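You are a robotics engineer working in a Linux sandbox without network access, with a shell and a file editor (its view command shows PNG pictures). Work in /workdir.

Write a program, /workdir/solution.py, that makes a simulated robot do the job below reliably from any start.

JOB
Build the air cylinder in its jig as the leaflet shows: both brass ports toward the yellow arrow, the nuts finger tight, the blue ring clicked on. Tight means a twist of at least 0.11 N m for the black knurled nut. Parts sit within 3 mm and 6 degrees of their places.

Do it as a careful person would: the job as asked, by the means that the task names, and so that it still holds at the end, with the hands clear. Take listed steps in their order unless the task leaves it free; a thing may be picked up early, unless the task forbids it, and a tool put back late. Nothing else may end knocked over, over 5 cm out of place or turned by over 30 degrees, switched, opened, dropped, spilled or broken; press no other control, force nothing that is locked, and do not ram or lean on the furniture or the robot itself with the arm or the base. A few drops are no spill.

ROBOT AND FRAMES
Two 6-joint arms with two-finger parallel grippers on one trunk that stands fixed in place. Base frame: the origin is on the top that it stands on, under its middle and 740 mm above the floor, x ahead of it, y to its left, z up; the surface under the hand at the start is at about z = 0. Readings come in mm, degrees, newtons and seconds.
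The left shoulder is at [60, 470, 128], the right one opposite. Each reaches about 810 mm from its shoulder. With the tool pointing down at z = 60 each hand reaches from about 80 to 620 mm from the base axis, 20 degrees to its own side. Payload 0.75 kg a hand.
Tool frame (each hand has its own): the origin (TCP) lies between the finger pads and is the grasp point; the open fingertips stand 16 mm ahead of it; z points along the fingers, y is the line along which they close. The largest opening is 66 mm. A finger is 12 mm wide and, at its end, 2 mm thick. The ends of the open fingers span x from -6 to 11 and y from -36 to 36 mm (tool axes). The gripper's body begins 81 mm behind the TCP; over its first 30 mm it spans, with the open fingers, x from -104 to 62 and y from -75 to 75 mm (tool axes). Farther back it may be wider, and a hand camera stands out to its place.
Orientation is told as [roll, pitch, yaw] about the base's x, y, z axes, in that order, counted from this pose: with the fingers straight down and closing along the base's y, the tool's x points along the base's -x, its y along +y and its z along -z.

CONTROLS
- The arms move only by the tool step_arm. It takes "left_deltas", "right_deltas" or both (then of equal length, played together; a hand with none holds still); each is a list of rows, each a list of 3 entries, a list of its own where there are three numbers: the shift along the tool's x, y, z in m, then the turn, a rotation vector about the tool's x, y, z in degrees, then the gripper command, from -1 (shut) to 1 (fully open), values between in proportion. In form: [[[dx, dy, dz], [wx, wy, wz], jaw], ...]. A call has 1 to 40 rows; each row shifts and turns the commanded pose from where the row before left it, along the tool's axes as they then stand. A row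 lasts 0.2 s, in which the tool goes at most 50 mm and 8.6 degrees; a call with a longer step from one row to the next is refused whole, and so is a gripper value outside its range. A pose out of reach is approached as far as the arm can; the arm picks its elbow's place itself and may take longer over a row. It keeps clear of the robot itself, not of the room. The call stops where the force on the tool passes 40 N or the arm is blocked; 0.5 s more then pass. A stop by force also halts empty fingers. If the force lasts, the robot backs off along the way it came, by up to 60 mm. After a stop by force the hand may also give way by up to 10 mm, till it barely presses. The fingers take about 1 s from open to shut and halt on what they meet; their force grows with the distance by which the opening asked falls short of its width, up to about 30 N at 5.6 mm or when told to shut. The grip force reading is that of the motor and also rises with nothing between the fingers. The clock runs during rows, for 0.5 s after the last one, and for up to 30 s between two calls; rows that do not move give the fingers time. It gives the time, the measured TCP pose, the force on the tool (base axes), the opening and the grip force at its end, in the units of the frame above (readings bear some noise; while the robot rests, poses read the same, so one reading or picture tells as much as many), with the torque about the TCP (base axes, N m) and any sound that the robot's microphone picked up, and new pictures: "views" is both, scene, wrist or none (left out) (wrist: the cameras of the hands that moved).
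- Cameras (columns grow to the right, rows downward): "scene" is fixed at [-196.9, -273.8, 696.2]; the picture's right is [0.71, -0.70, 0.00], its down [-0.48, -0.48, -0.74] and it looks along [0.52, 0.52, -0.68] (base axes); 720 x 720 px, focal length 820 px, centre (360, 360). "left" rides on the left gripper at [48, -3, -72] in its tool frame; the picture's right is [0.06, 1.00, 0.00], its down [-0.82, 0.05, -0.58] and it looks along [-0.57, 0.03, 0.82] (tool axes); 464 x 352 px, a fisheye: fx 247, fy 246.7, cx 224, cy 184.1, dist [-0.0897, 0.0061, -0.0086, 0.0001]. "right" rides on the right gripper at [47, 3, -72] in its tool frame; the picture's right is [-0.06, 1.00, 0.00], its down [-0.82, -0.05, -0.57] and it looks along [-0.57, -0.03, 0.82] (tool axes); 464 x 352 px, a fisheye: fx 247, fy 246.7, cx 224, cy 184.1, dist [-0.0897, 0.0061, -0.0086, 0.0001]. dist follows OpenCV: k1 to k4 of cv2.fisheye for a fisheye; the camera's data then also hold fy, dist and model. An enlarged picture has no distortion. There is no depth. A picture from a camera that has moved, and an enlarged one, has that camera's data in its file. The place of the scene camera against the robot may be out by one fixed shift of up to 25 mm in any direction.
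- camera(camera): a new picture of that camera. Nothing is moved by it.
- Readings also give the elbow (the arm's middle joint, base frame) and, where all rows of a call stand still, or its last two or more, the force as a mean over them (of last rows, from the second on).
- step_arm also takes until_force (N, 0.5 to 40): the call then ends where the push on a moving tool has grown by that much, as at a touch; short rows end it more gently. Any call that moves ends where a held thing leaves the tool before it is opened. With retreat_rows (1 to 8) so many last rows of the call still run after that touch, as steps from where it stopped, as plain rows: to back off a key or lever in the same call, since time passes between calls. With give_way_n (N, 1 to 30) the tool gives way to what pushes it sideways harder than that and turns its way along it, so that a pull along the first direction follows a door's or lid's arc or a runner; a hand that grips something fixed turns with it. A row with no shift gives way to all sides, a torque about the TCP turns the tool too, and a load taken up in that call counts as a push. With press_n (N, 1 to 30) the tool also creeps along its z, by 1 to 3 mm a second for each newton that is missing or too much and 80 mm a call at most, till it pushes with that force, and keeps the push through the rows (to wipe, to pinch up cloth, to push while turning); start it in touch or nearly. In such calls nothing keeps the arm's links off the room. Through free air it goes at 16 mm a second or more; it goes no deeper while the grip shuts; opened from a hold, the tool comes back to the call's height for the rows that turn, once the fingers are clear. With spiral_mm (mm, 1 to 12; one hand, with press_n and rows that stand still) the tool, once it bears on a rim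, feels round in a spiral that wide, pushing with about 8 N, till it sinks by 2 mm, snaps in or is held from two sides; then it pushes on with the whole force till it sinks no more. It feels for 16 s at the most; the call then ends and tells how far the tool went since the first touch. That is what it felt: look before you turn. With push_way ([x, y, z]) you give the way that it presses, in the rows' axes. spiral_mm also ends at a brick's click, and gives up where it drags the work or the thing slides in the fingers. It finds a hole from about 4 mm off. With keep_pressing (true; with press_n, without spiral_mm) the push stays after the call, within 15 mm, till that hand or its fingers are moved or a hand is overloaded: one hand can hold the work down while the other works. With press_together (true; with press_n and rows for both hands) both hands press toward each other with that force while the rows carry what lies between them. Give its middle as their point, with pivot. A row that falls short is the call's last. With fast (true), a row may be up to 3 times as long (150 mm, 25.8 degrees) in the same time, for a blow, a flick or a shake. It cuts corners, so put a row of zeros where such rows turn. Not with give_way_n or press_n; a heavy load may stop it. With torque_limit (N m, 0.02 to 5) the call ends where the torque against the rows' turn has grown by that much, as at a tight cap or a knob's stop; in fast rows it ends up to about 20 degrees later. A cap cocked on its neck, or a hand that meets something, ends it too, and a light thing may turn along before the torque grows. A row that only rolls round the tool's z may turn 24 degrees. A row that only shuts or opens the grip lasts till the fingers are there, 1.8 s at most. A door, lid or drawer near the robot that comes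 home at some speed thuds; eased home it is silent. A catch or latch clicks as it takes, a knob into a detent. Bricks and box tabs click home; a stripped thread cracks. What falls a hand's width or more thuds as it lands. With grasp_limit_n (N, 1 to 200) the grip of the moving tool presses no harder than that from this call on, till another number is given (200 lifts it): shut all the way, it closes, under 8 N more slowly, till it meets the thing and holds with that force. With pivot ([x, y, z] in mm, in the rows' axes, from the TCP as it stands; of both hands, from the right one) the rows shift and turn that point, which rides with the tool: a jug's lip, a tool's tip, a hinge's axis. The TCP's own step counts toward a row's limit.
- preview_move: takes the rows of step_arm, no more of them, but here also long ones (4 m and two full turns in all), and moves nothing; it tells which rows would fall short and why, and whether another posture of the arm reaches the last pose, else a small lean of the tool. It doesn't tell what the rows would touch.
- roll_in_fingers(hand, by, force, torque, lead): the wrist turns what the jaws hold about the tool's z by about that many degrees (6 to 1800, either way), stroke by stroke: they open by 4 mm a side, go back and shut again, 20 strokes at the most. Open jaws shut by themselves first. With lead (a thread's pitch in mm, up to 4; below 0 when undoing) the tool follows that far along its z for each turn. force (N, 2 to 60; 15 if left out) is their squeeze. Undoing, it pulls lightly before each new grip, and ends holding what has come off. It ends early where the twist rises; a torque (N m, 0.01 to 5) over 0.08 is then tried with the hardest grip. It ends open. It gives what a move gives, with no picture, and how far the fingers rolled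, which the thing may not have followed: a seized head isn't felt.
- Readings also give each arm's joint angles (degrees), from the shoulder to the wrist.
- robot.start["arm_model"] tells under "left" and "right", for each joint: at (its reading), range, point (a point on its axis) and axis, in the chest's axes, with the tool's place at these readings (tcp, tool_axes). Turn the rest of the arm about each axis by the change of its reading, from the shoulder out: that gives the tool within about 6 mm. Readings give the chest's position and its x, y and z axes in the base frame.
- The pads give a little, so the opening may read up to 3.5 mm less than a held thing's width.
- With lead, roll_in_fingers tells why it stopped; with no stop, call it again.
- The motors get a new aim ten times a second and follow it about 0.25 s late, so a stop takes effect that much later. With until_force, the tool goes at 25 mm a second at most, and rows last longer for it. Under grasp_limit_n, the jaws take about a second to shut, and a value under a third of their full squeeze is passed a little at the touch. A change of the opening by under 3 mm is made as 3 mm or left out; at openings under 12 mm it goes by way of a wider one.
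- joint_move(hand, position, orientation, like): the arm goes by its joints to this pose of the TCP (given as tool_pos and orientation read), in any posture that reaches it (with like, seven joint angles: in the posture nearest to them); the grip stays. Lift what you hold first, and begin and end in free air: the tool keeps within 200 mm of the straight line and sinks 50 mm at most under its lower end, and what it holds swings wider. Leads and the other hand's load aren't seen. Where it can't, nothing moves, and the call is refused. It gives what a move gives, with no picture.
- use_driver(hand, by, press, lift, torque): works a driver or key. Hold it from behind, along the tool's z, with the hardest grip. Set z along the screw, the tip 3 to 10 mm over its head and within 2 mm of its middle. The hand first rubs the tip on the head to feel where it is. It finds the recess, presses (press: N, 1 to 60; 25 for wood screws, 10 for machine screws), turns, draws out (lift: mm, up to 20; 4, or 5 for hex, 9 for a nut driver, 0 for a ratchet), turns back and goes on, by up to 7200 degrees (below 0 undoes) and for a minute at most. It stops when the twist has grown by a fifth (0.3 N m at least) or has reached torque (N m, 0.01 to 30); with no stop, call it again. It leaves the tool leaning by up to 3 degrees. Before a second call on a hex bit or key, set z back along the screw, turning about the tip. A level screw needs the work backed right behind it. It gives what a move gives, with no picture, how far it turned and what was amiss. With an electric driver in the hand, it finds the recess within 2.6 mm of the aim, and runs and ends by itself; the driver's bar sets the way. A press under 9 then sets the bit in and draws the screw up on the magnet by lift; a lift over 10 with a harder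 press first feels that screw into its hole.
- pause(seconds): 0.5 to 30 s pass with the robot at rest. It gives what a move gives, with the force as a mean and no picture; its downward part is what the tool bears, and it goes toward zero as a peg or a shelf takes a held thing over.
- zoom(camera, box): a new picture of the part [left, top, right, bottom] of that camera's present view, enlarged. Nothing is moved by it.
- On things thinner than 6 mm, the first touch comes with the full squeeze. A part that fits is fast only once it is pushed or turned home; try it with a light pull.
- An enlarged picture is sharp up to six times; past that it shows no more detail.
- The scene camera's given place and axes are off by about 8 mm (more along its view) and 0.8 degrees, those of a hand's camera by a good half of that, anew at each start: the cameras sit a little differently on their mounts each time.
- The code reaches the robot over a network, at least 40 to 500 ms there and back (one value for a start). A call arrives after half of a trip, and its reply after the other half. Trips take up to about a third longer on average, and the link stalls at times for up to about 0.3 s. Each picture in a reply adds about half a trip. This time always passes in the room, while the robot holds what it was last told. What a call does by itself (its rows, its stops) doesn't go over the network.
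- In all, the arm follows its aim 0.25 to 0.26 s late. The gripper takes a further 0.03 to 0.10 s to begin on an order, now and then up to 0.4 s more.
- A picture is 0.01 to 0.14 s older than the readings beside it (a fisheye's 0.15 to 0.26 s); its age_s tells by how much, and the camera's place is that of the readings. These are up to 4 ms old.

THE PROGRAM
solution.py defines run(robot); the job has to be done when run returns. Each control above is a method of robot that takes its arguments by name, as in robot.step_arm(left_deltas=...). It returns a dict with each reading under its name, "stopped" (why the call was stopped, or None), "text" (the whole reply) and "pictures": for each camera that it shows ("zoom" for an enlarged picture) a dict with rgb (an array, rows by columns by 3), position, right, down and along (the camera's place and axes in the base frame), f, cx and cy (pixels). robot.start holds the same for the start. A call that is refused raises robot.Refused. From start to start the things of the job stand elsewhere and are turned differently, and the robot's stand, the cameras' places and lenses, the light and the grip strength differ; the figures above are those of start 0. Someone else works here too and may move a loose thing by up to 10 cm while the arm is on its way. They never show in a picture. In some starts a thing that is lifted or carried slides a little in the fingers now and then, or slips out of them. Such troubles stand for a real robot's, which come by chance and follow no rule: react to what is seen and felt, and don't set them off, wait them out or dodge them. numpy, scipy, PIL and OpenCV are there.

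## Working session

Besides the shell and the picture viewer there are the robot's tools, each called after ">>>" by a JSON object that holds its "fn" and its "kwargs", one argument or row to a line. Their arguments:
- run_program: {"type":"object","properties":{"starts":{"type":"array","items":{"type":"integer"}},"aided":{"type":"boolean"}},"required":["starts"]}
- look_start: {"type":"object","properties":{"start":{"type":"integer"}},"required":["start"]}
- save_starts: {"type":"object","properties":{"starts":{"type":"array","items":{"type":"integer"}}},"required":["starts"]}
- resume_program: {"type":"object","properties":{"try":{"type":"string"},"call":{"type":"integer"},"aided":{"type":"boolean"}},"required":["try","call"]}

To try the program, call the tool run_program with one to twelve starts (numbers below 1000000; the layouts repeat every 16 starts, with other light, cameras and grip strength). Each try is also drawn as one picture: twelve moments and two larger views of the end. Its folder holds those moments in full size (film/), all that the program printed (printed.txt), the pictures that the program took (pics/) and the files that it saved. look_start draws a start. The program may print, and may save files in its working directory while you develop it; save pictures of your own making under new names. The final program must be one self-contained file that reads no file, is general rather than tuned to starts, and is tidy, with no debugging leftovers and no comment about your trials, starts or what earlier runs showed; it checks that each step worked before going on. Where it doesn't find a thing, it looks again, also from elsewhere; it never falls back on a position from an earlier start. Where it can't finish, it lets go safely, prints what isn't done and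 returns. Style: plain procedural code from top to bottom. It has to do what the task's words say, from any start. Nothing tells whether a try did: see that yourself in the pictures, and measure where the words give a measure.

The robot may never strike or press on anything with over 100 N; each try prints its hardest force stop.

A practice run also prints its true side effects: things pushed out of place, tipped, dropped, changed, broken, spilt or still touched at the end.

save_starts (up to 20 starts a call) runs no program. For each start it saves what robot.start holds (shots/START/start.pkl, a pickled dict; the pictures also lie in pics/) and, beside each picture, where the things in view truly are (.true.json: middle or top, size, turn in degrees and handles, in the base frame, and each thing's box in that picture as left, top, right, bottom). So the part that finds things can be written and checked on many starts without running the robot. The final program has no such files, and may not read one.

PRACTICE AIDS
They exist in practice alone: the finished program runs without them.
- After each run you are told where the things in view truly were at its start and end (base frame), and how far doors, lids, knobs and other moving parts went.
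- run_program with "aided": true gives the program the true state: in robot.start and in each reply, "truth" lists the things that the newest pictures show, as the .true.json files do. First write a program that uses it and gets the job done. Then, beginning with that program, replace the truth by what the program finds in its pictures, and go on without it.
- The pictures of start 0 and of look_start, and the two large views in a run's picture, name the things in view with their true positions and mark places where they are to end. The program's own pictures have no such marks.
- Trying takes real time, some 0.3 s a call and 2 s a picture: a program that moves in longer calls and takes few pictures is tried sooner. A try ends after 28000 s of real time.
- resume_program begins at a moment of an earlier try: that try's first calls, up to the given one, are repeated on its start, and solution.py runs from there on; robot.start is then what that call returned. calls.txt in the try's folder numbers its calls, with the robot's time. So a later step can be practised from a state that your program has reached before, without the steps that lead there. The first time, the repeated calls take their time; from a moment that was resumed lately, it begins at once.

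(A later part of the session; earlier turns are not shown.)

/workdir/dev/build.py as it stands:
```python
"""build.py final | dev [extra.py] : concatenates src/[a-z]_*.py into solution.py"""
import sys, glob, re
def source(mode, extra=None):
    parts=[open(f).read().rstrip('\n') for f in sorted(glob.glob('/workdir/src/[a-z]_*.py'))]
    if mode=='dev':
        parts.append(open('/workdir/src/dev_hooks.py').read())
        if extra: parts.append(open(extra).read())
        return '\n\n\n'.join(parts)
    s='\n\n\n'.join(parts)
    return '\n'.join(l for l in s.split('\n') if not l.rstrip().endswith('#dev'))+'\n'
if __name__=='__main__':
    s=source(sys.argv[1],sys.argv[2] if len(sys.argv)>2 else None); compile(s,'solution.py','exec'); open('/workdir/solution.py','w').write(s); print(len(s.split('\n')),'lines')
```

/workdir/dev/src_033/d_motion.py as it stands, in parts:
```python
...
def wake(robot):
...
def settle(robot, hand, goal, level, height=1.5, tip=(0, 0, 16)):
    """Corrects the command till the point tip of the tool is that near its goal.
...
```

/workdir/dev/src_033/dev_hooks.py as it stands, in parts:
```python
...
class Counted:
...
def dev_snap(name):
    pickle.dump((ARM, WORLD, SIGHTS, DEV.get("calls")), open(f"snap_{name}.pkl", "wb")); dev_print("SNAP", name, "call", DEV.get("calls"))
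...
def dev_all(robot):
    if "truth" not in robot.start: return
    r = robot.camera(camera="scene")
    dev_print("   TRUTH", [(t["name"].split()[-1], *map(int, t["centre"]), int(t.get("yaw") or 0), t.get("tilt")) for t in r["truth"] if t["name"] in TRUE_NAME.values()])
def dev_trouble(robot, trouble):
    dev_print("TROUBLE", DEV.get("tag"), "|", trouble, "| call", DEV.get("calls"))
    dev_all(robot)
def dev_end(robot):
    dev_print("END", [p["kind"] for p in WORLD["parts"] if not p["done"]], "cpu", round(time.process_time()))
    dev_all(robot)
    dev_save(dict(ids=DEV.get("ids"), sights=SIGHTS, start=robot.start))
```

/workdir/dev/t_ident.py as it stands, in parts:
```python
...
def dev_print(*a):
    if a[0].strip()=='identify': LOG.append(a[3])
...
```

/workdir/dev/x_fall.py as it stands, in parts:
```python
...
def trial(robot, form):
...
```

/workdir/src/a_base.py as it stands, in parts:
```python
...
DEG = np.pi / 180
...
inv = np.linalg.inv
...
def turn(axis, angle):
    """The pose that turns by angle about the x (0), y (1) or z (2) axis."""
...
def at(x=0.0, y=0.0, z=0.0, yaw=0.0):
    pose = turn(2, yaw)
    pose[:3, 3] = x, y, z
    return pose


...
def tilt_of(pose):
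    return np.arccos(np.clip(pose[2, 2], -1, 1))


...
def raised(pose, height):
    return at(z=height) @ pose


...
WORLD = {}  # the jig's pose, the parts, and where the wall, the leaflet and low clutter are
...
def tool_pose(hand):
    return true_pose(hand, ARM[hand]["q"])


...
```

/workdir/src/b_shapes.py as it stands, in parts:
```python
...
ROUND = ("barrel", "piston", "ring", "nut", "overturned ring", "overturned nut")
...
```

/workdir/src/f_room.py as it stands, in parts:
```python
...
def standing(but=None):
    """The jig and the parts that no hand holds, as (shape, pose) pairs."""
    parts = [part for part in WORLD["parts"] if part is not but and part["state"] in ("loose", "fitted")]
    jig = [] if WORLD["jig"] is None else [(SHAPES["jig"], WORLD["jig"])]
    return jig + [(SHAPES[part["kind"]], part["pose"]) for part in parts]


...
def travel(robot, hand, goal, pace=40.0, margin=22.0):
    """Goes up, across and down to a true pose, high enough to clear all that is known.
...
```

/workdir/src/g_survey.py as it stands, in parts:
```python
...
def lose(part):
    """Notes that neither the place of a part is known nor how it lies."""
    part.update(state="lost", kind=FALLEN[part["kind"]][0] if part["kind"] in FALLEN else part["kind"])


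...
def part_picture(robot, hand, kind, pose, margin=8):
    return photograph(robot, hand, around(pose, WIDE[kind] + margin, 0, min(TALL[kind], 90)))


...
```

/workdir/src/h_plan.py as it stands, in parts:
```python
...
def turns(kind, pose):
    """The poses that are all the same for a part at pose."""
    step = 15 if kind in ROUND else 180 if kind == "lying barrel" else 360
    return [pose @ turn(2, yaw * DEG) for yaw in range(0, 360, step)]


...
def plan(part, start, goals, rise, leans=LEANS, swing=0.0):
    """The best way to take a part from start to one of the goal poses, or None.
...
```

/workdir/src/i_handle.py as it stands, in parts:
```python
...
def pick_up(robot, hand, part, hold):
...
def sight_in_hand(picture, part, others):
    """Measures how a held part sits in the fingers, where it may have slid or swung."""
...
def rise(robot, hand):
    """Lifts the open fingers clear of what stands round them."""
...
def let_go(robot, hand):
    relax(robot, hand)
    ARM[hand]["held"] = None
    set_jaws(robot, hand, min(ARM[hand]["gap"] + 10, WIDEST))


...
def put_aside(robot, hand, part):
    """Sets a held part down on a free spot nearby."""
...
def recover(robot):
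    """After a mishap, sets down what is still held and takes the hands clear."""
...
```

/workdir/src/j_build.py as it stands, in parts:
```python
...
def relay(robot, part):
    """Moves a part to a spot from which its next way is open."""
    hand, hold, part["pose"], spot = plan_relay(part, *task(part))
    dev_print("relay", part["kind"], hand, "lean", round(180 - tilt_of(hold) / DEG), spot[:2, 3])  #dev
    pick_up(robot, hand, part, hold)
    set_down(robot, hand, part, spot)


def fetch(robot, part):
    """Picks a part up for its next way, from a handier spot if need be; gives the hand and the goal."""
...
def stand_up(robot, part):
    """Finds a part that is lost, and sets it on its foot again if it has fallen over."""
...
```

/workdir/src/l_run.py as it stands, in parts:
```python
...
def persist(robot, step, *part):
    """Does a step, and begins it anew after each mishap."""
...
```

View /workdir/start0/pics/000_scene.png

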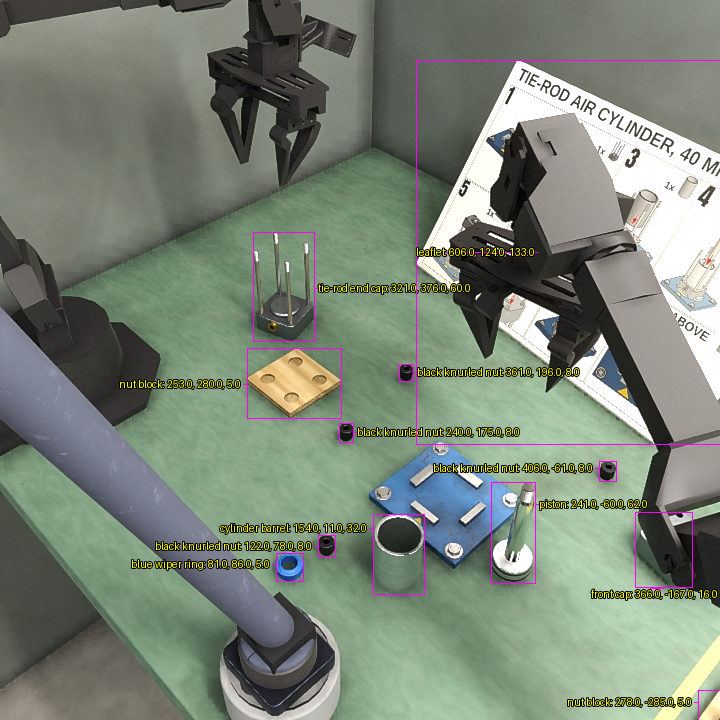

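```bash
cd /workdir && cat src/c_vision.py src/e_calibrate.py
```

```text
# ---------------------------------------------------------------- pictures

def camera_pose(data):
    pose = at(*data["position"])
    pose[:3, :3] = Rotation.from_matrix(np.array([data["right"], data["down"], data["along"]]).T).as_matrix()
    return pose


def enlarge(robot, hand, left, top, right, bottom):
    """An enlarged picture of a part of a hand camera's view, with the arm's state at that time."""
    lens = ARM[hand]["lens"]
    height, width = lens["rgb"].shape[:2]
    left, top = int(np.clip(left, 0, width - 24)), int(np.clip(top, 0, height - 24))
    window = [left, top, int(np.clip(right, left + 24, width)), int(np.clip(bottom, top + 24, height))]
    data = robot.zoom(camera=hand, box=window)["pictures"]["zoom"]
    picture = {"hand": hand, "q": ARM[hand]["q"], "gap": ARM[hand]["gap"], "rgb": np.asarray(data["rgb"]),
               "f": data["f"], "centre": np.array([data["cx"], data["cy"]]) - .5}
    SHOTS.append({k: v for k, v in picture.items()} | {"t": DEV.get("t"), "flaws": ARM[hand]["flaws"], "tag": DEV.get("tag")})  #dev
    picture["id"] = len(SHOTS) - 1  #dev
    picture["log"] = cv2.GaussianBlur(np.log(picture["rgb"].astype(np.float32) + 20), (0, 0), .7)
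    return locate(picture)


def locate(picture):
    """Works out the places of a picture's camera and fingers with the present calibration."""
    tool = true_pose(picture["hand"], picture["q"])
    picture["camera"] = tool @ camera_seat(picture["hand"])
    picture["eye"] = picture["camera"][:3, 3]
    picture["tool"] = tool
    picture["fingers"] = (finger_shape(picture["gap"]), tool)
    return picture


def photograph(robot, hand, points):
    """An enlarged picture that just holds these points."""
    lens = ARM[hand]["lens"]
    local = carry(inv(tool_pose(hand) @ camera_seat(hand)), points)
    flat = (local[:, :2] / local[:, 2:].clip(1)).clip(-1.3, 1.3)
    middle, half = (flat.min(0) + flat.max(0)) / 2, max(np.ptp(flat, axis=0).max() / 2, .155)
    matrix = np.array([[lens["f"], 0, lens["cx"]], [0, lens["fy"], lens["cy"]], [0, 0, 1]])
    cross = middle + half * np.array([[[-1, 0], [0, -1], [1, 0], [0, 1]]])
    pixels = cv2.fisheye.distortPoints(cross, matrix, np.array(lens["dist"], float))[0]
    window = np.array([pixels[0, 0], pixels[1, 1], pixels[2, 0], pixels[3, 1]])
    for _ in range(4):
        corners = np.array([[[window[i], window[j]] for i in (0, 2) for j in (1, 3)]])
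        shown = cv2.fisheye.undistortPoints(corners, matrix, np.array(lens["dist"], float))[0]
        excess = np.r_[shown.min(0) - middle + half, shown.max(0) - middle - half].clip(-.3, .3)
        window -= .4 * lens["f"] * np.r_[excess[:2].clip(max=0), excess[2:].clip(min=0)] / (1 + middle @ middle)
    return enlarge(robot, hand, *window)


def around(pose, radius, foot, top):
    """Points that enclose an upright round."""
    return carry(pose, np.vstack([circle(radius, z, 8)[:, :3] for z in (foot, top)]))


def project(picture, points):
    local = (points - picture["eye"]) @ picture["camera"][:3, :3]
    return local[..., :2] / local[..., 2:].clip(1) * picture["f"] + picture["centre"]


def inside(picture, pixels, border=3):
    return ((pixels > border) & (pixels < np.array(picture["rgb"].shape[1::-1]) - 1 - border)).all(-1)


def sample(image, pixels):
    """An image's values at a table of pixels."""
    return cv2.remap(image, pixels.astype(np.float32), None, cv2.INTER_LINEAR, borderMode=cv2.BORDER_REPLICATE)


def log_colours(rgb):
    """Each pixel's brightness, and its red and blue against its green, as logarithms."""
    red, green, blue = np.log(cv2.GaussianBlur(np.asarray(rgb, np.float32), (0, 0), 1) + 4).transpose(2, 0, 1)
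    return green, red - green, blue - green


def top_tint(rgb):
    """The red and blue of the green top as this camera shows it."""
    light, red, blue = log_colours(rgb)
    likely = (red + blue < -.2) & (red < 0) & (blue < 0) & (light > 3.6)
    return np.median(red[likely]), np.median(blue[likely])


def colours(picture):
    """Masks of the top's green and of blue, yellow and dark things in a picture."""
    if "colours" not in picture:
        light, red, blue = log_colours(picture["rgb"])
        red, blue = red - ARM[picture["hand"]]["tint"][0], blue - ARM[picture["hand"]]["tint"][1]
        green = (np.abs(red + blue) < .19) & (np.abs(red - blue) < .19)
        light = light - (np.median(light[green]) if green.mean() > .1 else 4.6)
        picture["colours"] = {
            "green": green & (light > -1.3) & (light < .55),
            "bare": green & (np.abs(light) < .55),
            "blue": (blue > .3) & (blue - red > .36),
            "yellow": (red - blue > .45) & ((red > .25) | (red - blue > .7)) & (light > -.9),
            "dark": (light < -.1) & (np.abs(red - blue) < .22) & (red + blue > .15) | (light < -1.3)}
    return picture["colours"]


def shows(picture, colour, points):
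    """For each point, whether the picture has that colour there."""
    pixels = project(picture, np.asarray(points, float))
    within = inside(picture, pixels)
    index = np.where(within[..., None], pixels, 0).round().astype(int)
    return colours(picture)[colour][index[..., 1], index[..., 0]] & within


def in_view(picture, points, others=()):
    """For each point, whether it is in the picture and not behind the fingers or the other shapes."""
    seen = inside(picture, project(picture, points))
    for solid, pose in (picture["fingers"], *others):
        back = inv(pose)
        seen[seen] = ~hidden(carry(back, points[seen]), carry(back, picture["eye"]), solid)
    return seen


# ---------------------------------------------------------------- fitting shapes to pictures

def edge_normals(picture, edges):
    """Where edges fall in a picture, and which way is across them."""
    pixels = project(picture, edges[:, :3])
    along = project(picture, edges[:, :3] + .05 * edges[:, 3:]) - pixels
    return pixels, along[:, ::-1] * [1, -1] / (norm(along, axis=1)[:, None] + 1e-9)


def nearest_edges(picture, pixels, normals, reach):
    """How far along each normal the likeliest edge of the picture lies, and how clear it is."""
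    steps = np.arange(-reach - 1, reach + 1.01, .5)
    ladder = pixels[:, None] + steps[:, None] * normals[:, None]
    aside = normals[:, None, ::-1] * [1, -1]
    profile = sum(sample(picture["log"], ladder + k * aside) for k in (-1.5, 0, 1.5)) / 3
    slope = norm(profile[:, 2:] - profile[:, :-2], axis=2)
    before, peak, after, steps = slope[:, :-2], slope[:, 1:-1], slope[:, 2:], steps[2:-2]
    merit = ((peak >= before) & (peak > after) & (peak > .04)) * np.sqrt(peak) * np.exp(-1.2 * (steps / reach) ** 2)
    best = np.arange(len(pixels)), merit.argmax(1)
    fine = .25 * (before[best] - after[best]) / np.minimum(before[best] - 2 * peak[best] + after[best], -1e-9)
    return steps[best[1]] + fine.clip(-.5, .5), np.minimum(peak[best] / .15, 1) * (merit[best] > 0)


def fit(solid, pose, pictures, doubt, others=(), reach=2.5, pivot=np.eye(4)):
    """Moves a shape from pose till its edges lie on those of the pictures.

    doubt is how far the pose may be off, along and about the axes of pivot (a pose in the shape's
    frame); reach is how far an edge is sought at first. Gives the pose, the share of the edges in
    view that were found, and the pose's covariance.
    """
    first, doubt, back = pose, np.maximum(doubt, 1e-6), inv(pivot)
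    for span in np.geomspace(reach, .25, 10):
        weights = np.diag(1 / doubt ** 2)
        pull = -weights @ offset(inv(first @ pivot) @ pose @ pivot, np.eye(4))
        found = []
        for picture in pictures:
            edges = seen_edges(solid, pose, picture["eye"], (picture["fingers"], *others))
            edges = edges[inside(picture, project(picture, carry(pose, edges[:, :3])))]
            if len(edges) < 6:
                continue
            pixels, normals = edge_normals(picture, moved(pose, edges))
            scale = picture["f"] / np.median(carry(inv(picture["camera"]) @ pose, edges[:, :3])[:, 2])
            width = max(2.0, round(span * scale))
            miss, clear = nearest_edges(picture, pixels, normals, width)
            nudged = [carry(pose @ pivot @ nudge(1e-4 * unit) @ back, edges[:, :3]) for unit in np.eye(6)]
            slopes = ((project(picture, np.array(nudged)) - pixels) * normals).sum(2).T / 1e-4
            trust = clear / (1 + (miss / (.4 * width)) ** 2) / width ** 2
            weights += slopes.T @ (slopes * trust[:, None])
            pull += slopes.T @ (trust * miss)
            found += list((clear > 0) & (np.abs(miss) < max(1, .25 * scale)))
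            picture["marks"] = (pixels, (clear > 0) & (np.abs(miss) < max(1, .25 * scale)))  #dev
        pose = pose @ pivot @ nudge(np.linalg.solve(weights, pull)) @ back
    dev_marks(pictures)  #dev
    return pose, sum(found) / max(len(found), 25), inv(weights)


def doubts(level, height, tilt, yaw):
    """A pose's doubt from sizes in mm and degrees."""
    return np.array([level, level, height, tilt * DEG, tilt * DEG, yaw * DEG])


def edge_maps(picture, blur):
    """For eight directions, how much like an edge across that direction each pixel looks."""
    if ("edges", blur) not in picture:
        soft = cv2.GaussianBlur(picture["log"], (0, 0), blur)
        dx, dy = cv2.Sobel(soft, -1, 1, 0, scale=blur / 8), cv2.Sobel(soft, -1, 0, 1, scale=blur / 8)
        xx, xy, yy = (cv2.transform(product, np.ones((1, 3))) for product in (dx * dx, dx * dy, dy * dy))
        slopes = np.array([np.sqrt(np.abs(xx * c * c + 2 * xy * c * s + yy * s * s))
                           for c, s in circle(1, 0, 16)[:8, :2].astype(np.float32)])
        maps = (slopes - np.roll(slopes, 4, axis=0)) / (slopes.max(0) + .04)
        picture["edges", blur] = np.pad(maps[:, 1:-1, 1:-1], ((0, 0), (1, 1), (1, 1))).astype(np.float16)
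    return picture["edges", blur]


def likeness(solid, pose, shifts, picture, step, others=()):
    """For each shift of pose (step mm apart), how well a shape's edges match and how many are in view."""
    middle = at(*shifts.mean(0)) @ pose
    edges = seen_edges(solid, middle, picture["eye"], (picture["fingers"], *others))
    if len(edges) < 12:
        return np.zeros(len(shifts)), np.zeros(len(shifts))
    normals = edge_normals(picture, moved(middle, edges))[1]
    facing = np.floor(np.arctan2(normals[:, 1], normals[:, 0]) / np.pi * 8).astype(np.int32) % 8
    scale = picture["f"] / norm(middle[:3, 3] - picture["eye"])
    maps = edge_maps(picture, float(np.clip(round(.4 * step * scale), 1, 5)))
    local = carry(inv(picture["camera"]) @ pose, edges[:, :3]).astype(np.float32)
    aside = (shifts @ picture["camera"][:3, :3]).astype(np.float32)
    x, y, z = (aside[:, [k]] + local[:, k] for k in range(3))
    zoom, (height, width) = np.float32(picture["f"]) / z.clip(1), maps.shape[1:]
    column = (x * zoom + np.float32(picture["centre"][0] + .5)).clip(0, width - 1).astype(np.int32)
    row = (y * zoom + np.float32(picture["centre"][1] + .5)).clip(0, height - 1).astype(np.int32)
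    merits = maps.take((facing * height + row) * width + column)
    return merits.sum(1, dtype=np.float32), np.count_nonzero(merits, axis=1)


def grid(*axes):
    return np.array(np.meshgrid(*axes, indexing="ij"), float).reshape(len(axes), -1).T


def likeliest(solid, poses, shifts, pictures, step, others):
    """The one of the poses, with the one of the shifts (step mm apart), that looks most like the pictures."""
    total, count = sum(np.swapaxes([likeness(solid, pose, shifts, picture, step, others) for pose in poses], 0, 1)
                       for picture in pictures)
    merits = total / np.maximum(count, .6 * count.max() + 1)
    which, where = np.unravel_index(merits.argmax(), merits.shape)
    return at(*shifts[where]) @ poses[which]


def seek(solid, pose, picture, level, height=0.0, yaws=(0,), others=()):
    """The pose within so many mm, and turned by one of yaws (degrees), that looks most like the picture."""
    step = max(level / 8, .6)
    across = np.arange(-level, level + .01, step)
    shifts = grid(across, across, np.linspace(-height, height, 2 * int(np.ceil(height / step / 3)) + 1))
    return likeliest(solid, [pose @ turn(2, yaw * DEG) for yaw in yaws], shifts, [picture], step, others)
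# ---------------------------------------------------------------- calibrating the arms on the jig

TABLE_X, TABLE_Y = np.arange(15, 630, 3), np.arange(-345, 540, 3)
TABLE = grid(TABLE_X, TABLE_Y, [0])

WALL_BESIDE_JIG = 562   # how far to the left of the jig the upper arm may lean
SIGHTS = []     # hand, joints, whether the jig or the fingers were seen, their pose in the camera, weights


def note_sight(picture, fixed, pose, spread):
    play = doubts(.35, .35, .12, .12) if fixed else doubts(.1, .3, .2, .2)
    trust = np.linalg.cholesky(inv(spread + np.diag(play ** 2))).T
    SIGHTS.append((picture["hand"], picture["q"], fixed, inv(picture["camera"]) @ pose, trust))


def sight_miss(sight, flaws, jig):
    hand, q, fixed, seen, trust = sight
    expected = inv(true_pose(hand, q, flaws)) @ at(*jig[:2], 0, jig[2]) if fixed else np.eye(4)
    return trust @ offset(inv(camera_seat(hand, flaws) @ seen) @ expected, np.eye(4))


def calibrate():
    """Finds the flaws of both arms and the jig's place that explain all sights best."""
    size = len(FLAW_SIZE)
    values = np.r_[ARM["left"]["flaws"], ARM["right"]["flaws"], WORLD["jig"][:2, 3], yaw_of(WORLD["jig"])]
    prior = 1 / np.r_[FLAW_SIZE, FLAW_SIZE, 1e4, 1e4, 1e2] ** 2
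    for _ in range(3):
        weights, pull = np.diag(prior), -prior * values
        DEV["calib"] = []  #dev
        for sight in SIGHTS:
            index = np.r_[np.arange(size) + size * HANDS.index(sight[0]), -3, -2, -1]
            miss = sight_miss(sight, *np.split(values[index], [size]))
            slopes = np.array([sight_miss(sight, *np.split(values[index] + 1e-6 * unit, [size])) - miss
                               for unit in np.eye(size + 3)]).T / 1e-6
            trust = 1 / np.sqrt(1 + miss @ miss / 50)
            weights[np.ix_(index, index)] += trust * slopes.T @ slopes
            pull[index] -= trust * slopes.T @ miss
            DEV["calib"].append(miss)  #dev
        values = values + np.linalg.solve(weights, pull)
    ARM["left"]["flaws"], ARM["right"]["flaws"] = values[:size], values[size:-3]
    WORLD.update(jig=at(*values[-3:-1], 0, values[-1]), wall=values[-2] + WALL_BESIDE_JIG)


def sight_jig(picture, guess, doubt):
    """Measures the jig in a picture, up to doubt mm from guess; gives its pose, or None."""
    jig = SHAPES["jig"]
    pose = seek(jig, guess, picture, doubt, doubt / 2, np.array([-1, 0, 1]) * doubt / 8)
    pose = seek(jig, pose, picture, 5, 6, (-2, 0, 2))
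    pose, share, spread = fit(jig, pose, [picture], doubts(20, 20, 6, 6), reach=5)
    pose, share, spread = fit(jig, pose, [picture], doubts(20, 20, 6, 6), reach=2)
    arrow = shows(picture, "yellow", carry(pose, [[-50, 0, PLATE_TOP], [50, 0, PLATE_TOP]]))
    dev_print("   jig", picture["hand"], picture["id"], round(share, 2), arrow, offset(pose, guess)[:3].round(1), (offset(pose, guess)[3:] / DEG).round(1))  #dev
    if share < .6 or arrow[1] or np.sqrt(np.diag(spread)[3:]).max() > .6 * DEG:
        return None
    note_sight(picture, True, pose, spread)
    return pose


def blue_plates(picture):
    """Rough poses of the blue plates with a yellow arrow that a picture shows."""
    points = TABLE + [0, 0, PLATE_TOP]
    blue = shows(picture, "blue", points).reshape(len(TABLE_X), -1)
    cover = cv2.blur(blue.astype(np.float32), (39, 39)).ravel()
    yellow = points[shows(picture, "yellow", points)]
    poses = []
    while cover.max() > .4:
        middle = points[cover.argmax()]
        cover[norm(points - middle, axis=1) < 120] = 0
        arrow = yellow[np.abs(norm(yellow - middle, axis=1) - 50) < 18]
        if len(arrow) > 5:
            away = middle - np.median(arrow, axis=0)
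            poses.append(at(*middle[:2], 0, np.arctan2(away[1], away[0])))
    return poses


def jig_picture(robot, hand, pose, margin):
    return photograph(robot, hand, carry(pose, [[*((PLATE + margin) * corner), PLATE_TOP] for corner in CORNERS]))


def find_jig(robot, hand, picture):
    for guess in blue_plates(picture):
        close = jig_picture(robot, hand, guess, 20)
        guess = seek(SHAPES["jig"], guess, close, 20, 0, range(-18, 19, 6))
        pose = sight_jig(close, guess, 15)
        if pose is not None:
            WORLD["jig"] = at(*pose[:2, 3], 0, yaw_of(pose))
            return calibrate()


def measure_jig(robot, hand):
    """Adds a sight of the jig from where the hand stands."""
    known = sum(sight[0] == hand for sight in SIGHTS)
    doubt = 40 if known == 0 else 20 if known < 4 else 8
    if sight_jig(jig_picture(robot, hand, WORLD["jig"], .7 * doubt), WORLD["jig"], doubt) is not None:
        calibrate()


def measure_fingers(robot, hand, gap):
    """Adds a sight of the hand's own fingers."""
    set_jaws(robot, hand, gap)
    tool = tool_pose(hand)
    picture = photograph(robot, hand, carry(tool, grid([-10, 14], [-gap / 2 - 12, gap / 2 + 12], [-10, 18])))
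    fingers = dict(picture["fingers"][0], blocks=[])
    picture["fingers"] = (fingers, tool)
    pose = seek(fingers, tool, picture, 5, 10)
    pose, share, spread = fit(fingers, pose, [picture], doubts(5, 5, .5, .5), reach=1.5)
    dev_print("   fingers", hand, round(share, 2), offset(inv(tool) @ pose, np.eye(4))[:3].round(1))  #dev
    if share > .6:
        note_sight(picture, False, pose, spread)
        calibrate()
```

```bash
cd /workdir && python3 - <<'E'
s=open('dev/x_fall.py').read()
head=s[:s.index('PLANS =')]
open('dev/x_raised.py','w').write(head+'''
def drop_at(robot, part, spot, height):
    kind = part["kind"]
    goals = [raised(g, height) for g in (turns(kind, spot) if kind in ROUND else [spot @ turn(2, k * np.pi / 2) for k in range(4)])]
    way = plan(part, part["pose"], goals, height + 25, (0, 10, -10))
    if way is None:
        relay(robot, part); way = plan(part, part["pose"], goals, height + 25, (0, 10, -10))
    hand, hold, part["pose"], goal = way
    pick_up(robot, hand, part, hold)
    travel(robot, hand, raised(goal @ inv(part["in hand"]), 20), 25)
    settle(robot, hand, raised(goal @ inv(part["in hand"]), 3), 1.5)
    part.update(state="loose", pose=tool_pose(hand) @ part["in hand"])
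    let_go(robot, hand); rise(robot, hand)
    dev_print("DROPPED", kind, part["pose"][:3, 3].round()); dev_all(robot)
    part["pose"] = at(25, -30, 60) @ part["pose"]
def rescue(robot, part):
    stand_up(robot, part)
    dev_print("FOUND", part["kind"], part["pose"][:3, 3].round(1), round(tilt_of(part["pose"]) / DEG, 1))
    hand, goal = fetch(robot, part)
    sight_in_hand(part_picture(robot, hand, part["kind"], tool_pose(hand) @ part["in hand"]), part, standing())
    put_aside(robot, hand, part)
def trial2(robot, kind, x, y, height):
    part = next(p for p in WORLD["parts"] if p["kind"] == kind and not p.get("tried"))
    part["tried"] = kind == "nut"
    WORLD["retries"] = 0
    try:
        drop_at(robot, part, at(*(WORLD["jig"][:2, 3] + [x, y])), height)
    except Trouble as trouble:
        dev_trouble(robot, trouble); recover(robot)
    lose(part)
    dev_snap(f"dropped_{kind}_{x}_{y}".replace(" ", "_"))
    try:
        persist(robot, rescue, part)
    except Trouble as trouble:
        dev_print("GAVE UP", kind)
    dev_print("RESCUED", kind, part["kind"], part["pose"][:2, 3].round()); dev_all(robot)
PLANS = {"0": [("nut", 0, 240, 10), ("ring", 0, 240, 10), ("nut", 0, 0, 10), ("barrel", 0, 240, 10)],
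         "1": [("front cap", 0, 240, 10), ("piston", 0, 240, 10), ("nut", 20, 260, 10), ("end cap", 45, 240, 10)],
         "2": ["lying nut", "overturned nut", ("ring", 47, 0, 10)],
         "3": [("barrel", 48, 240, 10), ("end cap", 0, 10, 18), ("nut", 47, 5, 10), ("front cap", 0, 188, 10)]}
def run(robot):
    import os, traceback
    robot = Counted(robot)
    wake(robot)
    WORLD["parts"] = [dict(kind=k, state="lost", pose=None, done=False) for k in ("end cap", "barrel", "piston", "front cap", "nut", "nut", "nut", "nut", "ring")]
    try:
        persist(robot, survey)
        key = str(int(os.getcwd().rsplit("start", 1)[1]) % 4)
    except Exception:
        dev_print("CRASH", traceback.format_exc()); print("CRASH")
    for form in PLANS[key]:
        try:
            trial(robot, form) if isinstance(form, str) else trial2(robot, *form)
        except Exception:
            dev_print("CRASH", traceback.format_exc()); print("CRASH")
    dev_end(robot)
''')
E
python3 dev/build.py dev dev/x_raised.py
```

```text
2279 lines
```

>>> {"fn": "run_program", "kwargs": {
  "starts": [20,21,18,23],
  "aided": true
}}

```text
start 20: the program ran to its end; ended at 801 s after 314 calls; force stops 1, the hardest at 53 N; side effects: none; picture: runs/036_start20/film.png
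truly, at the start (base frame, mm): tie-rod end cap middle [239.0, 139.0, 60.0], turned -2.0 degrees; cylinder barrel middle [101.0, 36.0, 32.0], turned 33.0 degrees; piston middle [92.0, 228.0, 62.0], turned -56.0 degrees; front cap middle [314.0, -144.0, 16.0], turned 33.0 degrees; black knurled nut middle [338.0, 288.0, 8.0], turned -171.0 degrees; black knurled nut middle [374.0, 287.0, 8.0], turned -6.0 degrees; black knurled nut middle [356.0, 231.0, 8.0], turned -52.0 degrees; black knurled nut middle [321.0, 328.0, 8.0], turned 63.0 degrees; blue wiper ring middle [148.0, -84.0, 5.0], turned -143.0 degrees; leaflet middle [537.0, -525.0, 133.0], turned -90.0 degrees; bushed flex ring middle [318.0, -395.0, 7.0], turned -65.0 degrees; studded hub middle [207.0, -383.0, 25.0], turned -76.0 degrees; brass knurled nut middle [268.0, -285.0, 14.0], turned 90.0 degrees; brass knurled nut middle [228.0, -285.0, 14.0], turned 90.0 degrees; nut block middle [228.0, -285.0, 5.0], turned -90.0 degrees; brass knurled nut middle [188.0, -285.0, 14.0], turned 90.0 degrees
truly, at the end (base frame, mm): tie-rod end cap middle [239.0, 139.0, 60.0], turned -2.0 degrees; cylinder barrel middle [372.0, 389.0, 32.0], turned -11.0 degrees; piston middle [92.0, 228.0, 62.0], turned -56.0 degrees; front cap middle [314.0, -144.0, 16.0], turned 33.0 degrees; black knurled nut middle [338.0, 288.0, 8.0], turned -171.0 degrees; black knurled nut middle [195.0, -89.0, 8.0], turned 83.0 degrees; black knurled nut middle [356.0, 231.0, 8.0], turned -52.0 degrees; black knurled nut middle [284.0, 391.0, 8.0], turned 42.0 degrees; blue wiper ring middle [348.0, 147.0, 5.0], turned -114.0 degrees; nut block middle [203.0, 280.0, 5.0], turned -90.0 degrees; studded hub middle [207.0, -383.0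, 25.0], turned -76.0 degrees; bushed flex ring middle [318.0, -395.0, 7.0], turned -65.0 degrees; brass knurled nut middle [268.0, -285.0, 14.0], turned 90.0 degrees; brass knurled nut middle [228.0, -285.0, 14.0], turned 90.0 degrees; brass knurled nut middle [188.0, -285.0, 14.0], turned 90.0 degrees; nut block middle [228.0, -285.0, 5.0], turned -90.0 degrees
Mishap: the left hand was stopped in row 10 (left hand): the force on the tool passed its limit at 53 N (the readings are from after the stop); the commanded pose is now the measured one.

start 21: the program ran to its end; ended at 862 s after 344 calls; force stops 1, the hardest at 46 N; side effects: none; picture: runs/036_start21/film.png
truly, at the start (base frame, mm): tie-rod end cap middle [305.0, 418.0, 60.0], turned -106.0 degrees; cylinder barrel middle [426.0, 3.0, 32.0], turned 33.0 degrees; piston middle [245.0, -70.0, 62.0], turned 10.0 degrees; front cap middle [347.0, -117.0, 16.0], turned -36.0 degrees; black knurled nut middle [319.0, 112.0, 8.0], turned 29.0 degrees; black knurled nut middle [445.0, 216.0, 8.0], turned 88.0 degrees; black knurled nut middle [133.0, 258.0, 8.0], turned -80.0 degrees; black knurled nut middle [362.0, 64.0, 8.0], turned 95.0 degrees; blue wiper ring middle [391.0, -199.0, 5.0], turned -93.0 degrees; leaflet middle [594.0, -19.0, 133.0], turned -96.0 degrees; brass knurled nut middle [318.0, -285.0, 14.0], turned 90.0 degrees; nut block middle [253.0, 280.0, 5.0], turned -90.0 degrees; brass knurled nut middle [278.0, -285.0, 14.0], turned 90.0 degrees; nut block middle [278.0, -285.0, 5.0], turned -90.0 degrees; brass knurled nut middle [238.0, -285.0, 14.0], turned 90.0 degrees; studded hub middle [257.0, -383.0, 25.0], turned -76.0 degrees
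truly, at the end (base frame, mm): tie-rod end cap middle [410.0, 148.0, 60.0], turned -89.0 degrees; cylinder barrel middle [426.0, 3.0, 32.0], turned 33.0 degrees; piston middle [379.0, 266.0, 62.0], turned 39.0 degrees; front cap middle [137.0, -122.0, 16.0], turned -91.0 degrees; black knurled nut middle [319.0, 112.0, 8.0], turned 29.0 degrees; black knurled nut middle [413.0, 384.0, 8.0], turned -79.0 degrees; black knurled nut middle [133.0, 258.0, 8.0], turned -80.0 degrees; black knurled nut middle [362.0, 64.0, 8.0], turned 95.0 degrees; blue wiper ring middle [391.0, -199.0, 5.0], turned -93.0 degrees; studded hub middle [257.0, -383.0, 25.0], turned -76.0 degrees; nut block middle [248.0, 277.0, 5.0], turned -89.0 degrees; brass knurled nut middle [238.0, -285.0, 14.0], turned 90.0 degrees; brass knurled nut middle [278.0, -285.0, 14.0], turned 90.0 degrees; brass knurled nut middle [318.0, -285.0, 14.0], turned 90.0 degrees; bushed flex ring middle [368.0, -395.0, 7.0], turned -65.0 degrees; leaflet middle [594.0, -19.0, 133.0], turned -96.0 degrees
CRASH
Mishap: no hand can get at the lying nut.
Mishap: the left hand was stopped in row 7 (left hand): the force on the tool passed its limit at 46 N (the readings are from after the stop); the commanded pose is now the measured one.

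start 18: the program ran to its end; ended at 719 s after 288 calls; force stops 0; side effects: none; picture: runs/036_start18/film.png
truly, at the start (base frame, mm): tie-rod end cap middle [394.0, 220.0, 60.0], turned -134.0 degrees; cylinder barrel middle [173.0, 113.0, 32.0], turned -168.0 degrees; piston middle [392.0, 404.0, 62.0], turned -84.0 degrees; front cap middle [354.0, 53.0, 16.0], turned 61.0 degrees; black knurled nut middle [315.0, 479.0, 8.0], turned 116.0 degrees; black knurled nut middle [240.0, -26.0, 8.0], turned -25.0 degrees; black knurled nut middle [452.0, 390.0, 8.0], turned -122.0 degrees; black knurled nut middle [436.0, 85.0, 8.0], turned 119.0 degrees; blue wiper ring middle [360.0, -72.0, 5.0], turned 165.0 degrees; leaflet middle [587.0, -475.0, 133.0], turned -90.0 degrees; bushed flex ring middle [368.0, -345.0, 7.0], turned -65.0 degrees; studded hub middle [257.0, -333.0, 25.0], turned -76.0 degrees; drilled hub middle [239.0, -612.0, 14.0], turned -110.0 degrees; brass knurled nut middle [318.0, -235.0, 14.0], turned 90.0 degrees; brass knurled nut middle [278.0, -235.0, 14.0], turned 90.0 degrees; nut block middle [278.0, -235.0, 5.0], turned -90.0 degrees
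truly, at the end (base frame, mm): tie-rod end cap middle [392.0, 231.0, 60.0], turned -137.0 degrees; cylinder barrel middle [173.0, 113.0, 32.0], turned -168.0 degrees; piston middle [392.0, 404.0, 62.0], turned -84.0 degrees; front cap middle [354.0, 53.0, 16.0], turned 61.0 degrees; black knurled nut middle [315.0, 479.0, 8.0], turned 116.0 degrees; black knurled nut middle [318.0, -145.0, 8.0], turned -136.0 degrees; black knurled nut middle [452.0, 390.0, 8.0], turned -122.0 degrees; black knurled nut middle [193.0, -56.0, 8.0], turned -78.0 degrees; blue wiper ring middle [314.0, -60.0, 5.0], turned 168.0 degrees; brass knurled nut middle [318.0, -235.0, 14.0], turned 90.0 degrees; brass knurled nut middle [278.0, -235.0, 14.0], turned 90.0 degrees; nut block middle [278.0, -235.0, 5.0], turned -90.0 degrees; brass knurled nut middle [238.0, -235.0, 14.0], turned 90.0 degrees; studded hub middle [257.0, -333.0, 25.0], turned -76.0 degrees; bushed flex ring middle [368.0, -345.0, 7.0], turned -65.0 degrees; drilled hub middle [239.0, -612.0, 14.0], turned -110.0 degrees

start 23: the program ran to its end; ended at 642 s after 277 calls; force stops 1, the hardest at 40 N; side effects: none; picture: runs/036_start23/film.png
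truly, at the start (base frame, mm): tie-rod end cap middle [375.0, -86.0, 60.0], turned 74.0 degrees; cylinder barrel middle [396.0, 26.0, 32.0], turned 87.0 degrees; piston middle [256.0, 422.0, 62.0], turned 103.0 degrees; front cap middle [269.0, -126.0, 16.0], turned -148.0 degrees; black knurled nut middle [108.0, 30.0, 8.0], turned -127.0 degrees; black knurled nut middle [92.0, 192.0, 8.0], turned -178.0 degrees; black knurled nut middle [237.0, 104.0, 8.0], turned -35.0 degrees; black knurled nut middle [347.0, 288.0, 8.0], turned 36.0 degrees; blue wiper ring middle [491.0, 64.0, 5.0], turned -58.0 degrees; leaflet middle [632.0, -20.0, 133.0], turned -89.0 degrees; nut block middle [253.0, 280.0, 5.0], turned -90.0 degrees; brass knurled nut middle [318.0, -285.0, 14.0], turned 90.0 degrees; brass knurled nut middle [278.0, -285.0, 14.0], turned 90.0 degrees; nut block middle [278.0, -285.0, 5.0], turned -90.0 degrees; brass knurled nut middle [238.0, -285.0, 14.0], turned 90.0 degrees; studded hub middle [257.0, -383.0, 25.0], turned -76.0 degrees
truly, at the end (base frame, mm): tie-rod end cap middle [417.0, -36.0, 60.0], turned -1.0 degrees; cylinder barrel middle [388.0, 205.0, 32.0], turned 113.0 degrees; piston middle [256.0, 422.0, 62.0], turned 103.0 degrees; front cap middle [264.0, -124.0, 16.0], turned -91.0 degrees; black knurled nut middle [367.0, 126.0, 8.0], turned -134.0 degrees; black knurled nut middle [92.0, 192.0, 8.0], turned -178.0 degrees; black knurled nut middle [237.0, 104.0, 8.0], turned -35.0 degrees; black knurled nut middle [347.0, 288.0, 8.0], turned 36.0 degrees; blue wiper ring middle [491.0, 64.0, 5.0], turned -58.0 degrees; brass knurled nut middle [278.0, -285.0, 14.0], turned 90.0 degrees; brass knurled nut middle [238.0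, -285.0, 14.0], turned 90.0 degrees; nut block middle [278.0, -285.0, 5.0], turned -90.0 degrees; brass knurled nut middle [318.0, -285.0, 14.0], turned 90.0 degrees; nut block middle [252.0, 280.0, 5.0], turned -90.0 degrees; studded hub middle [257.0, -383.0, 25.0], turned -76.0 degrees; bushed flex ring middle [368.0, -395.0, 7.0], turned -65.0 degrees
Mishap: the left hand was stopped in row 3 (left hand): the force on the tool passed its limit at 40 N (the readings are from after the stop); the commanded pose is now the measured one.
CRASH
```

```bash
cd /workdir && for s in 20 21 18 23; do echo == $s; grep -E "DROPPED|FOUND|RESCUED|TROUBLE|CRASH|GAVE|LAID|RIGHTED|identify|Error|File|picked|strange" runs/036_start$s/log.txt | cut -c1-330; done
```

```text
== 20
[230] picked nut gap 14.8 in hand [0.3 0.  0.3] grip 30.3
[249] DROPPED nut [206. 273.  12.]
[260]    strange []
[279]    identify [205. 269.   0.] [67, 68] [('nut', 0.54), ('nut', 0.57), ('lying nut', 0.37), ('lying nut', 0.31), ('overturned nut', 0.56), ('overturned nut', 0.47), ('nut', 0.83), ('nut', 0.8), ('lying nut', 0.42), ('lying nut', 0.46), ('overturned nut', 0.66), ('overturned nut', 0.7)] (array([206.8, 272.4,  10. ]), 0, 0.0)
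[279] FOUND nut [206.8 272.4  10. ] 0.0
[310] picked nut gap 14.8 in hand [-0.4 -0.   0.1] grip 30.2
[324] TROUBLE set down nut | the left hand was stopped in row 10 (left hand): the force on the tool passed its limit at 53 N (the readings are from after the stop); the commanded pose is now the measured one | call 130
[348] FOUND nut [262.8 388.3   0. ] 0.0
[370] picked nut gap 14.8 in hand [-0.8 -0.  -0.2] grip 30.1
[390] RESCUED nut nut [290. 389.]
[429] picked ring gap 24.8 in hand [-0.7  0.  -0.5] grip 29.9
[454] DROPPED ring [208. 273.  13.]
[465]    strange []
[481]    identify [207. 270.   0.] [86, 87] [('ring', 0.41), ('ring', 0.43), ('lying ring', 0.37), ('lying ring', 0.35), ('overturned ring', 0.65), ('overturned ring', 0.55), ('ring', 0.96), ('ring', 0.96), ('lying ring', 0.45), ('lying ring', 0.47), ('overturned ring', 0.72), ('overturned ring', 0.73)] (array([207.8, 273.2,  10
[481] FOUND ring [207.8 273.2  10. ] 0.0
[515] picked ring gap 24.8 in hand [-0.2  0.  -0.5] grip 30.0
[539] RESCUED ring ring [353. 146.]
[566] picked nut gap 14.6 in hand [0.  0.  1.1] grip 30.5
[593] DROPPED nut [207.  32.  14.]
[604]    strange []
[622]    identify [207.  31.  10.] [100, 101] [('nut', 0.86), ('nut', 0.85), ('lying nut', 0.51), ('lying nut', 0.52), ('overturned nut', 0.58), ('overturned nut', 0.58)] (array([207.4,  30.9,  10. ]), 0, 0.0)
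[622] FOUND nut [207.4  30.9  10. ] 0.0
[654] picked nut gap 14.6 in hand [ 0.3 -0.  -1.2] grip 30.0
[676] RESCUED nut nut [199. -92.]
[704] picked barrel gap 45.2 in hand [1.  0.  0.1] grip 29.7
[722] DROPPED barrel [207. 272.  14.]
[732]    strange []
[749]    identify [208. 268.   0.] [114, 115] [('barrel', 0.47), ('barrel', 0.37), ('lying barrel', 0.48), ('lying barrel', 0.41), ('barrel', 0.76), ('barrel', 0.76), ('lying barrel', 0.51), ('lying barrel', 0.23)] (array([208.3, 270.9,  10. ]), 0, 0.0)
[749] FOUND barrel [208.3 270.9  10. ] 0.0
[778] picked barrel gap 45.2 in hand [-0.1  0.   0.7] grip 29.7
[800] RESCUED barrel barrel [381. 388.]
== 21
[223] picked front cap gap 57.5 in hand [-1.   0.  -0.6] grip 32.8
[245] CRASH Traceback (most recent call last):
  File "solution.py", line 2275, in run
  File "solution.py", line 2249, in trial2
  File "solution.py", line 2230, in drop_at
TypeError: cannot unpack non-iterable NoneType object
[275] picked piston gap 15.1 in hand [-0.5  0.  -0.9] grip 33.4
[293] DROPPED piston [254. 277.  13.]
[301]    strange []
[316]    identify [253. 274.   0.] [72, 73] [('piston', 0.62), ('piston', 0.6), ('lying piston', 0.27), ('lying piston', 0.38), ('piston', 0.88), ('piston', 0.87), ('lying piston', 0.33), ('lying piston', 0.39)] (array([254.5, 276.1,  10. ]), 0, 0.0)
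[316] FOUND piston [254.5 276.1  10. ] 0.0
[347] picked piston gap 15.1 in hand [ 0.2 -0.   0.6] grip 33.4
[366] RESCUED piston piston [381. 267.]
[389] picked nut gap 14.7 in hand [0.7 0.  0.7] grip 32.7
[409] DROPPED nut [272. 298.  12.]
[418]    strange []
[435]    identify [273. 310.   0.] [86, 87] [('nut', 0.5), ('nut', 0.5), ('lying nut', 0.51), ('lying nut', 0.58), ('overturned nut', 0.56), ('overturned nut', 0.57), ('nut', 0.56), ('nut', 0.56), ('lying nut', 0.75), ('lying nut', 0.63), ('overturned nut', 0.55), ('overturned nut', 0.55)] (array([274.6, 309.6,   6.8]), -90, 28.
[435] TROUBLE search nut | no hand can get at the lying nut | call 191
[484]    strange []
[502]    identify [273. 306.   0.] [94, 95] [('nut', 0.49), ('nut', 0.49), ('lying nut', 0.54), ('lying nut', 0.53), ('overturned nut', 0.56), ('overturned nut', 0.57), ('nut', 0.51), ('nut', 0.51), ('lying nut', 0.66), ('lying nut', 0.64), ('overturned nut', 0.58), ('overturned nut', 0.61)] (array([271.7, 310.2,  12. ]), -94, 2
[555] picked lying nut gap 14.8 in hand [1.2 0.  2.5] grip 32.8
[574] TROUBLE set down lying nut | the left hand was stopped in row 7 (left hand): the force on the tool passed its limit at 46 N (the readings are from after the stop); the commanded pose is now the measured one | call 231
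[623] picked lying nut gap 14.8 in hand [-0.2 -0.   0.2] grip 32.7
[658] picked lying nut gap 14.7 in hand [ 0.5  0.  -0.8] grip 33.4
[678] FOUND nut [409.6 357.4   0. ] 0.0
[699] picked nut gap 14.8 in hand [0.9 0.  0.4] grip 33.2
[718] RESCUED nut nut [410. 387.]
[740] picked end cap gap 49.1 in hand [-0.4  0.  -0.4] grip 32.9
[761] DROPPED end cap [297. 278.  11.]
[770]    strange [(314, 281, 433)]
[791]    identify [315. 281.   0.] [118, 119] [('end cap', 0.34), ('end cap', 0.37), ('lying end cap', 0.28), ('lying end cap', 0.24), ('end cap', 0.89), ('end cap', 0.9), ('lying end cap', 0.31), ('lying end cap', 0.34)] (array([299. , 279.2,   8.1]), 92, 13.8)
[791] FOUND end cap [299.  279.2   8.1] 13.8
[837] picked end cap gap 49.1 in hand [-0.5 -0.  -0.3] grip 32.5
[862] RESCUED end cap end cap [411. 151.]
== 18
[176] picked nut gap 14.8 in hand [ 0.4 -0.  -0.3] grip 27.6
[199] LAID lying nut [262. -91.] -30
[216]    strange []
[233]    identify [263. -92.   0.] [50, 51] [('nut', 0.65), ('nut', 0.65), ('lying nut', 0.57), ('lying nut', 0.87), ('overturned nut', 0.55), ('overturned nut', 0.75)] (array([260.3, -91.8,   0. ]), -30, 0.0)
[264] picked lying nut gap 14.8 in hand [ 0.4  0.  -0. ] grip 26.7
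[285] RIGHTED lying nut nut [ 323. -151.]
[317] picked nut gap 14.8 in hand [ 0.3  0.  -0.4] grip 27.1
[340] LAID lying nut [286. -62.] 0
[371] picked lying nut gap 14.8 in hand [-0.7 -0.  -0.7] grip 27.0
[399] LAID overturned nut [289. -58.] 90
[414]    strange []
[430]    identify [289. -63.   0.] [67, 68] [('nut', 0.7), ('nut', 0.71), ('lying nut', 0.66), ('lying nut', 0.66), ('overturned nut', 0.9), ('overturned nut', 0.9)] (array([290.3, -61.1,   0. ]), 0, 0.0)
[481] picked overturned nut gap 14.8 in hand [-2.6  0.   2.3] grip 27.4
[535] picked lying nut gap 14.8 in hand [-1.1  0.   0.2] grip 26.7
[556] RIGHTED overturned nut nut [199. -58.]
[579] picked ring gap 24.8 in hand [0.  0.  0.9] grip 26.8
[620] DROPPED ring [309.  81.  16.]
[635]    strange []
[649]    identify [312.  79.  10.] [83, 84] [('ring', 0.89), ('ring', 0.89), ('lying ring', 0.36), ('lying ring', 0.4), ('overturned ring', 0.67), ('overturned ring', 0.67)] (array([312.1,  79.3,  10. ]), 0, 0.0)
[649] FOUND ring [312.1  79.3  10. ] 0.0
[699] picked ring gap 24.8 in hand [ 0.3 -0.   2. ] grip 26.8
[718] RESCUED ring ring [321. -64.]
== 23
[169] picked barrel gap 44.9 in hand [-0.3  0.  -0.9] grip 25.0
[193] DROPPED barrel [296. 276.  15.]
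[202]    strange [(301, 275, 171)]
[215]    identify [302. 276.   0.] [48, 49] [('barrel', 0.22), ('barrel', 0.21), ('lying barrel', 0.16), ('lying barrel', 0.08), ('barrel', 0.71), ('barrel', 0.69), ('lying barrel', 0.38), ('lying barrel', 0.08)] (array([291.8, 275.8,   4.6]), -1, 18.4)
[215] FOUND barrel [291.8 275.8   4.6] 18.4
[241] picked barrel gap 45.0 in hand [ 0.7  0.  -0.3] grip 24.4
[259] RESCUED barrel barrel [381. 208.]
[288] picked end cap gap 49.2 in hand [-1.2  0.  -0.4] grip 24.8
[305] DROPPED end cap [247.  47.  22.]
[318]    strange []
[335]    identify [246.  37.  10.] [62, 63] [('end cap', 0.88), ('end cap', 0.88), ('lying end cap', 0.3), ('lying end cap', 0.36)] (array([246.7,  37.8,  10. ]), 0, 0.0)
[335] FOUND end cap [246.7  37.8  10. ] 0.0
[398] picked end cap gap 49.2 in hand [-0.4 -0.  -0.2] grip 24.8
[418] RESCUED end cap end cap [412. -29.]
[451] picked nut gap 14.8 in hand [-0.6  0.   0.5] grip 24.5
[468] DROPPED nut [293.  41.  14.]
[477]    strange []
[491]    identify [294.  42.  10.] [80, 81] [('nut', 0.8), ('nut', 0.84), ('lying nut', 0.53), ('lying nut', 0.49), ('overturned nut', 0.57), ('overturned nut', 0.57)] (array([293.5,  41.5,  10. ]), 0, 0.0)
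[491] FOUND nut [293.5  41.5  10. ] 0.0
[529] TROUBLE pick nut | the left hand was stopped in row 3 (left hand): the force on the tool passed its limit at 40 N (the readings are from after the stop); the commanded pose is now the measured one | call 224
[536] FOUND nut [292.8  41.9  10.5] 0.1
[581] picked nut gap 14.8 in hand [ 1.9 -0.   4.5] grip 25.7
[598] RESCUED nut nut [373. 125.]
[626] picked front cap gap 57.6 in hand [0.4 0.  0.5] grip 24.4
[642] CRASH Traceback (most recent call last):
  File "solution.py", line 2275, in run
  File "solution.py", line 2249, in trial2
  File "solution.py", line 2230, in drop_at
TypeError: cannot unpack non-iterable NoneType object
```

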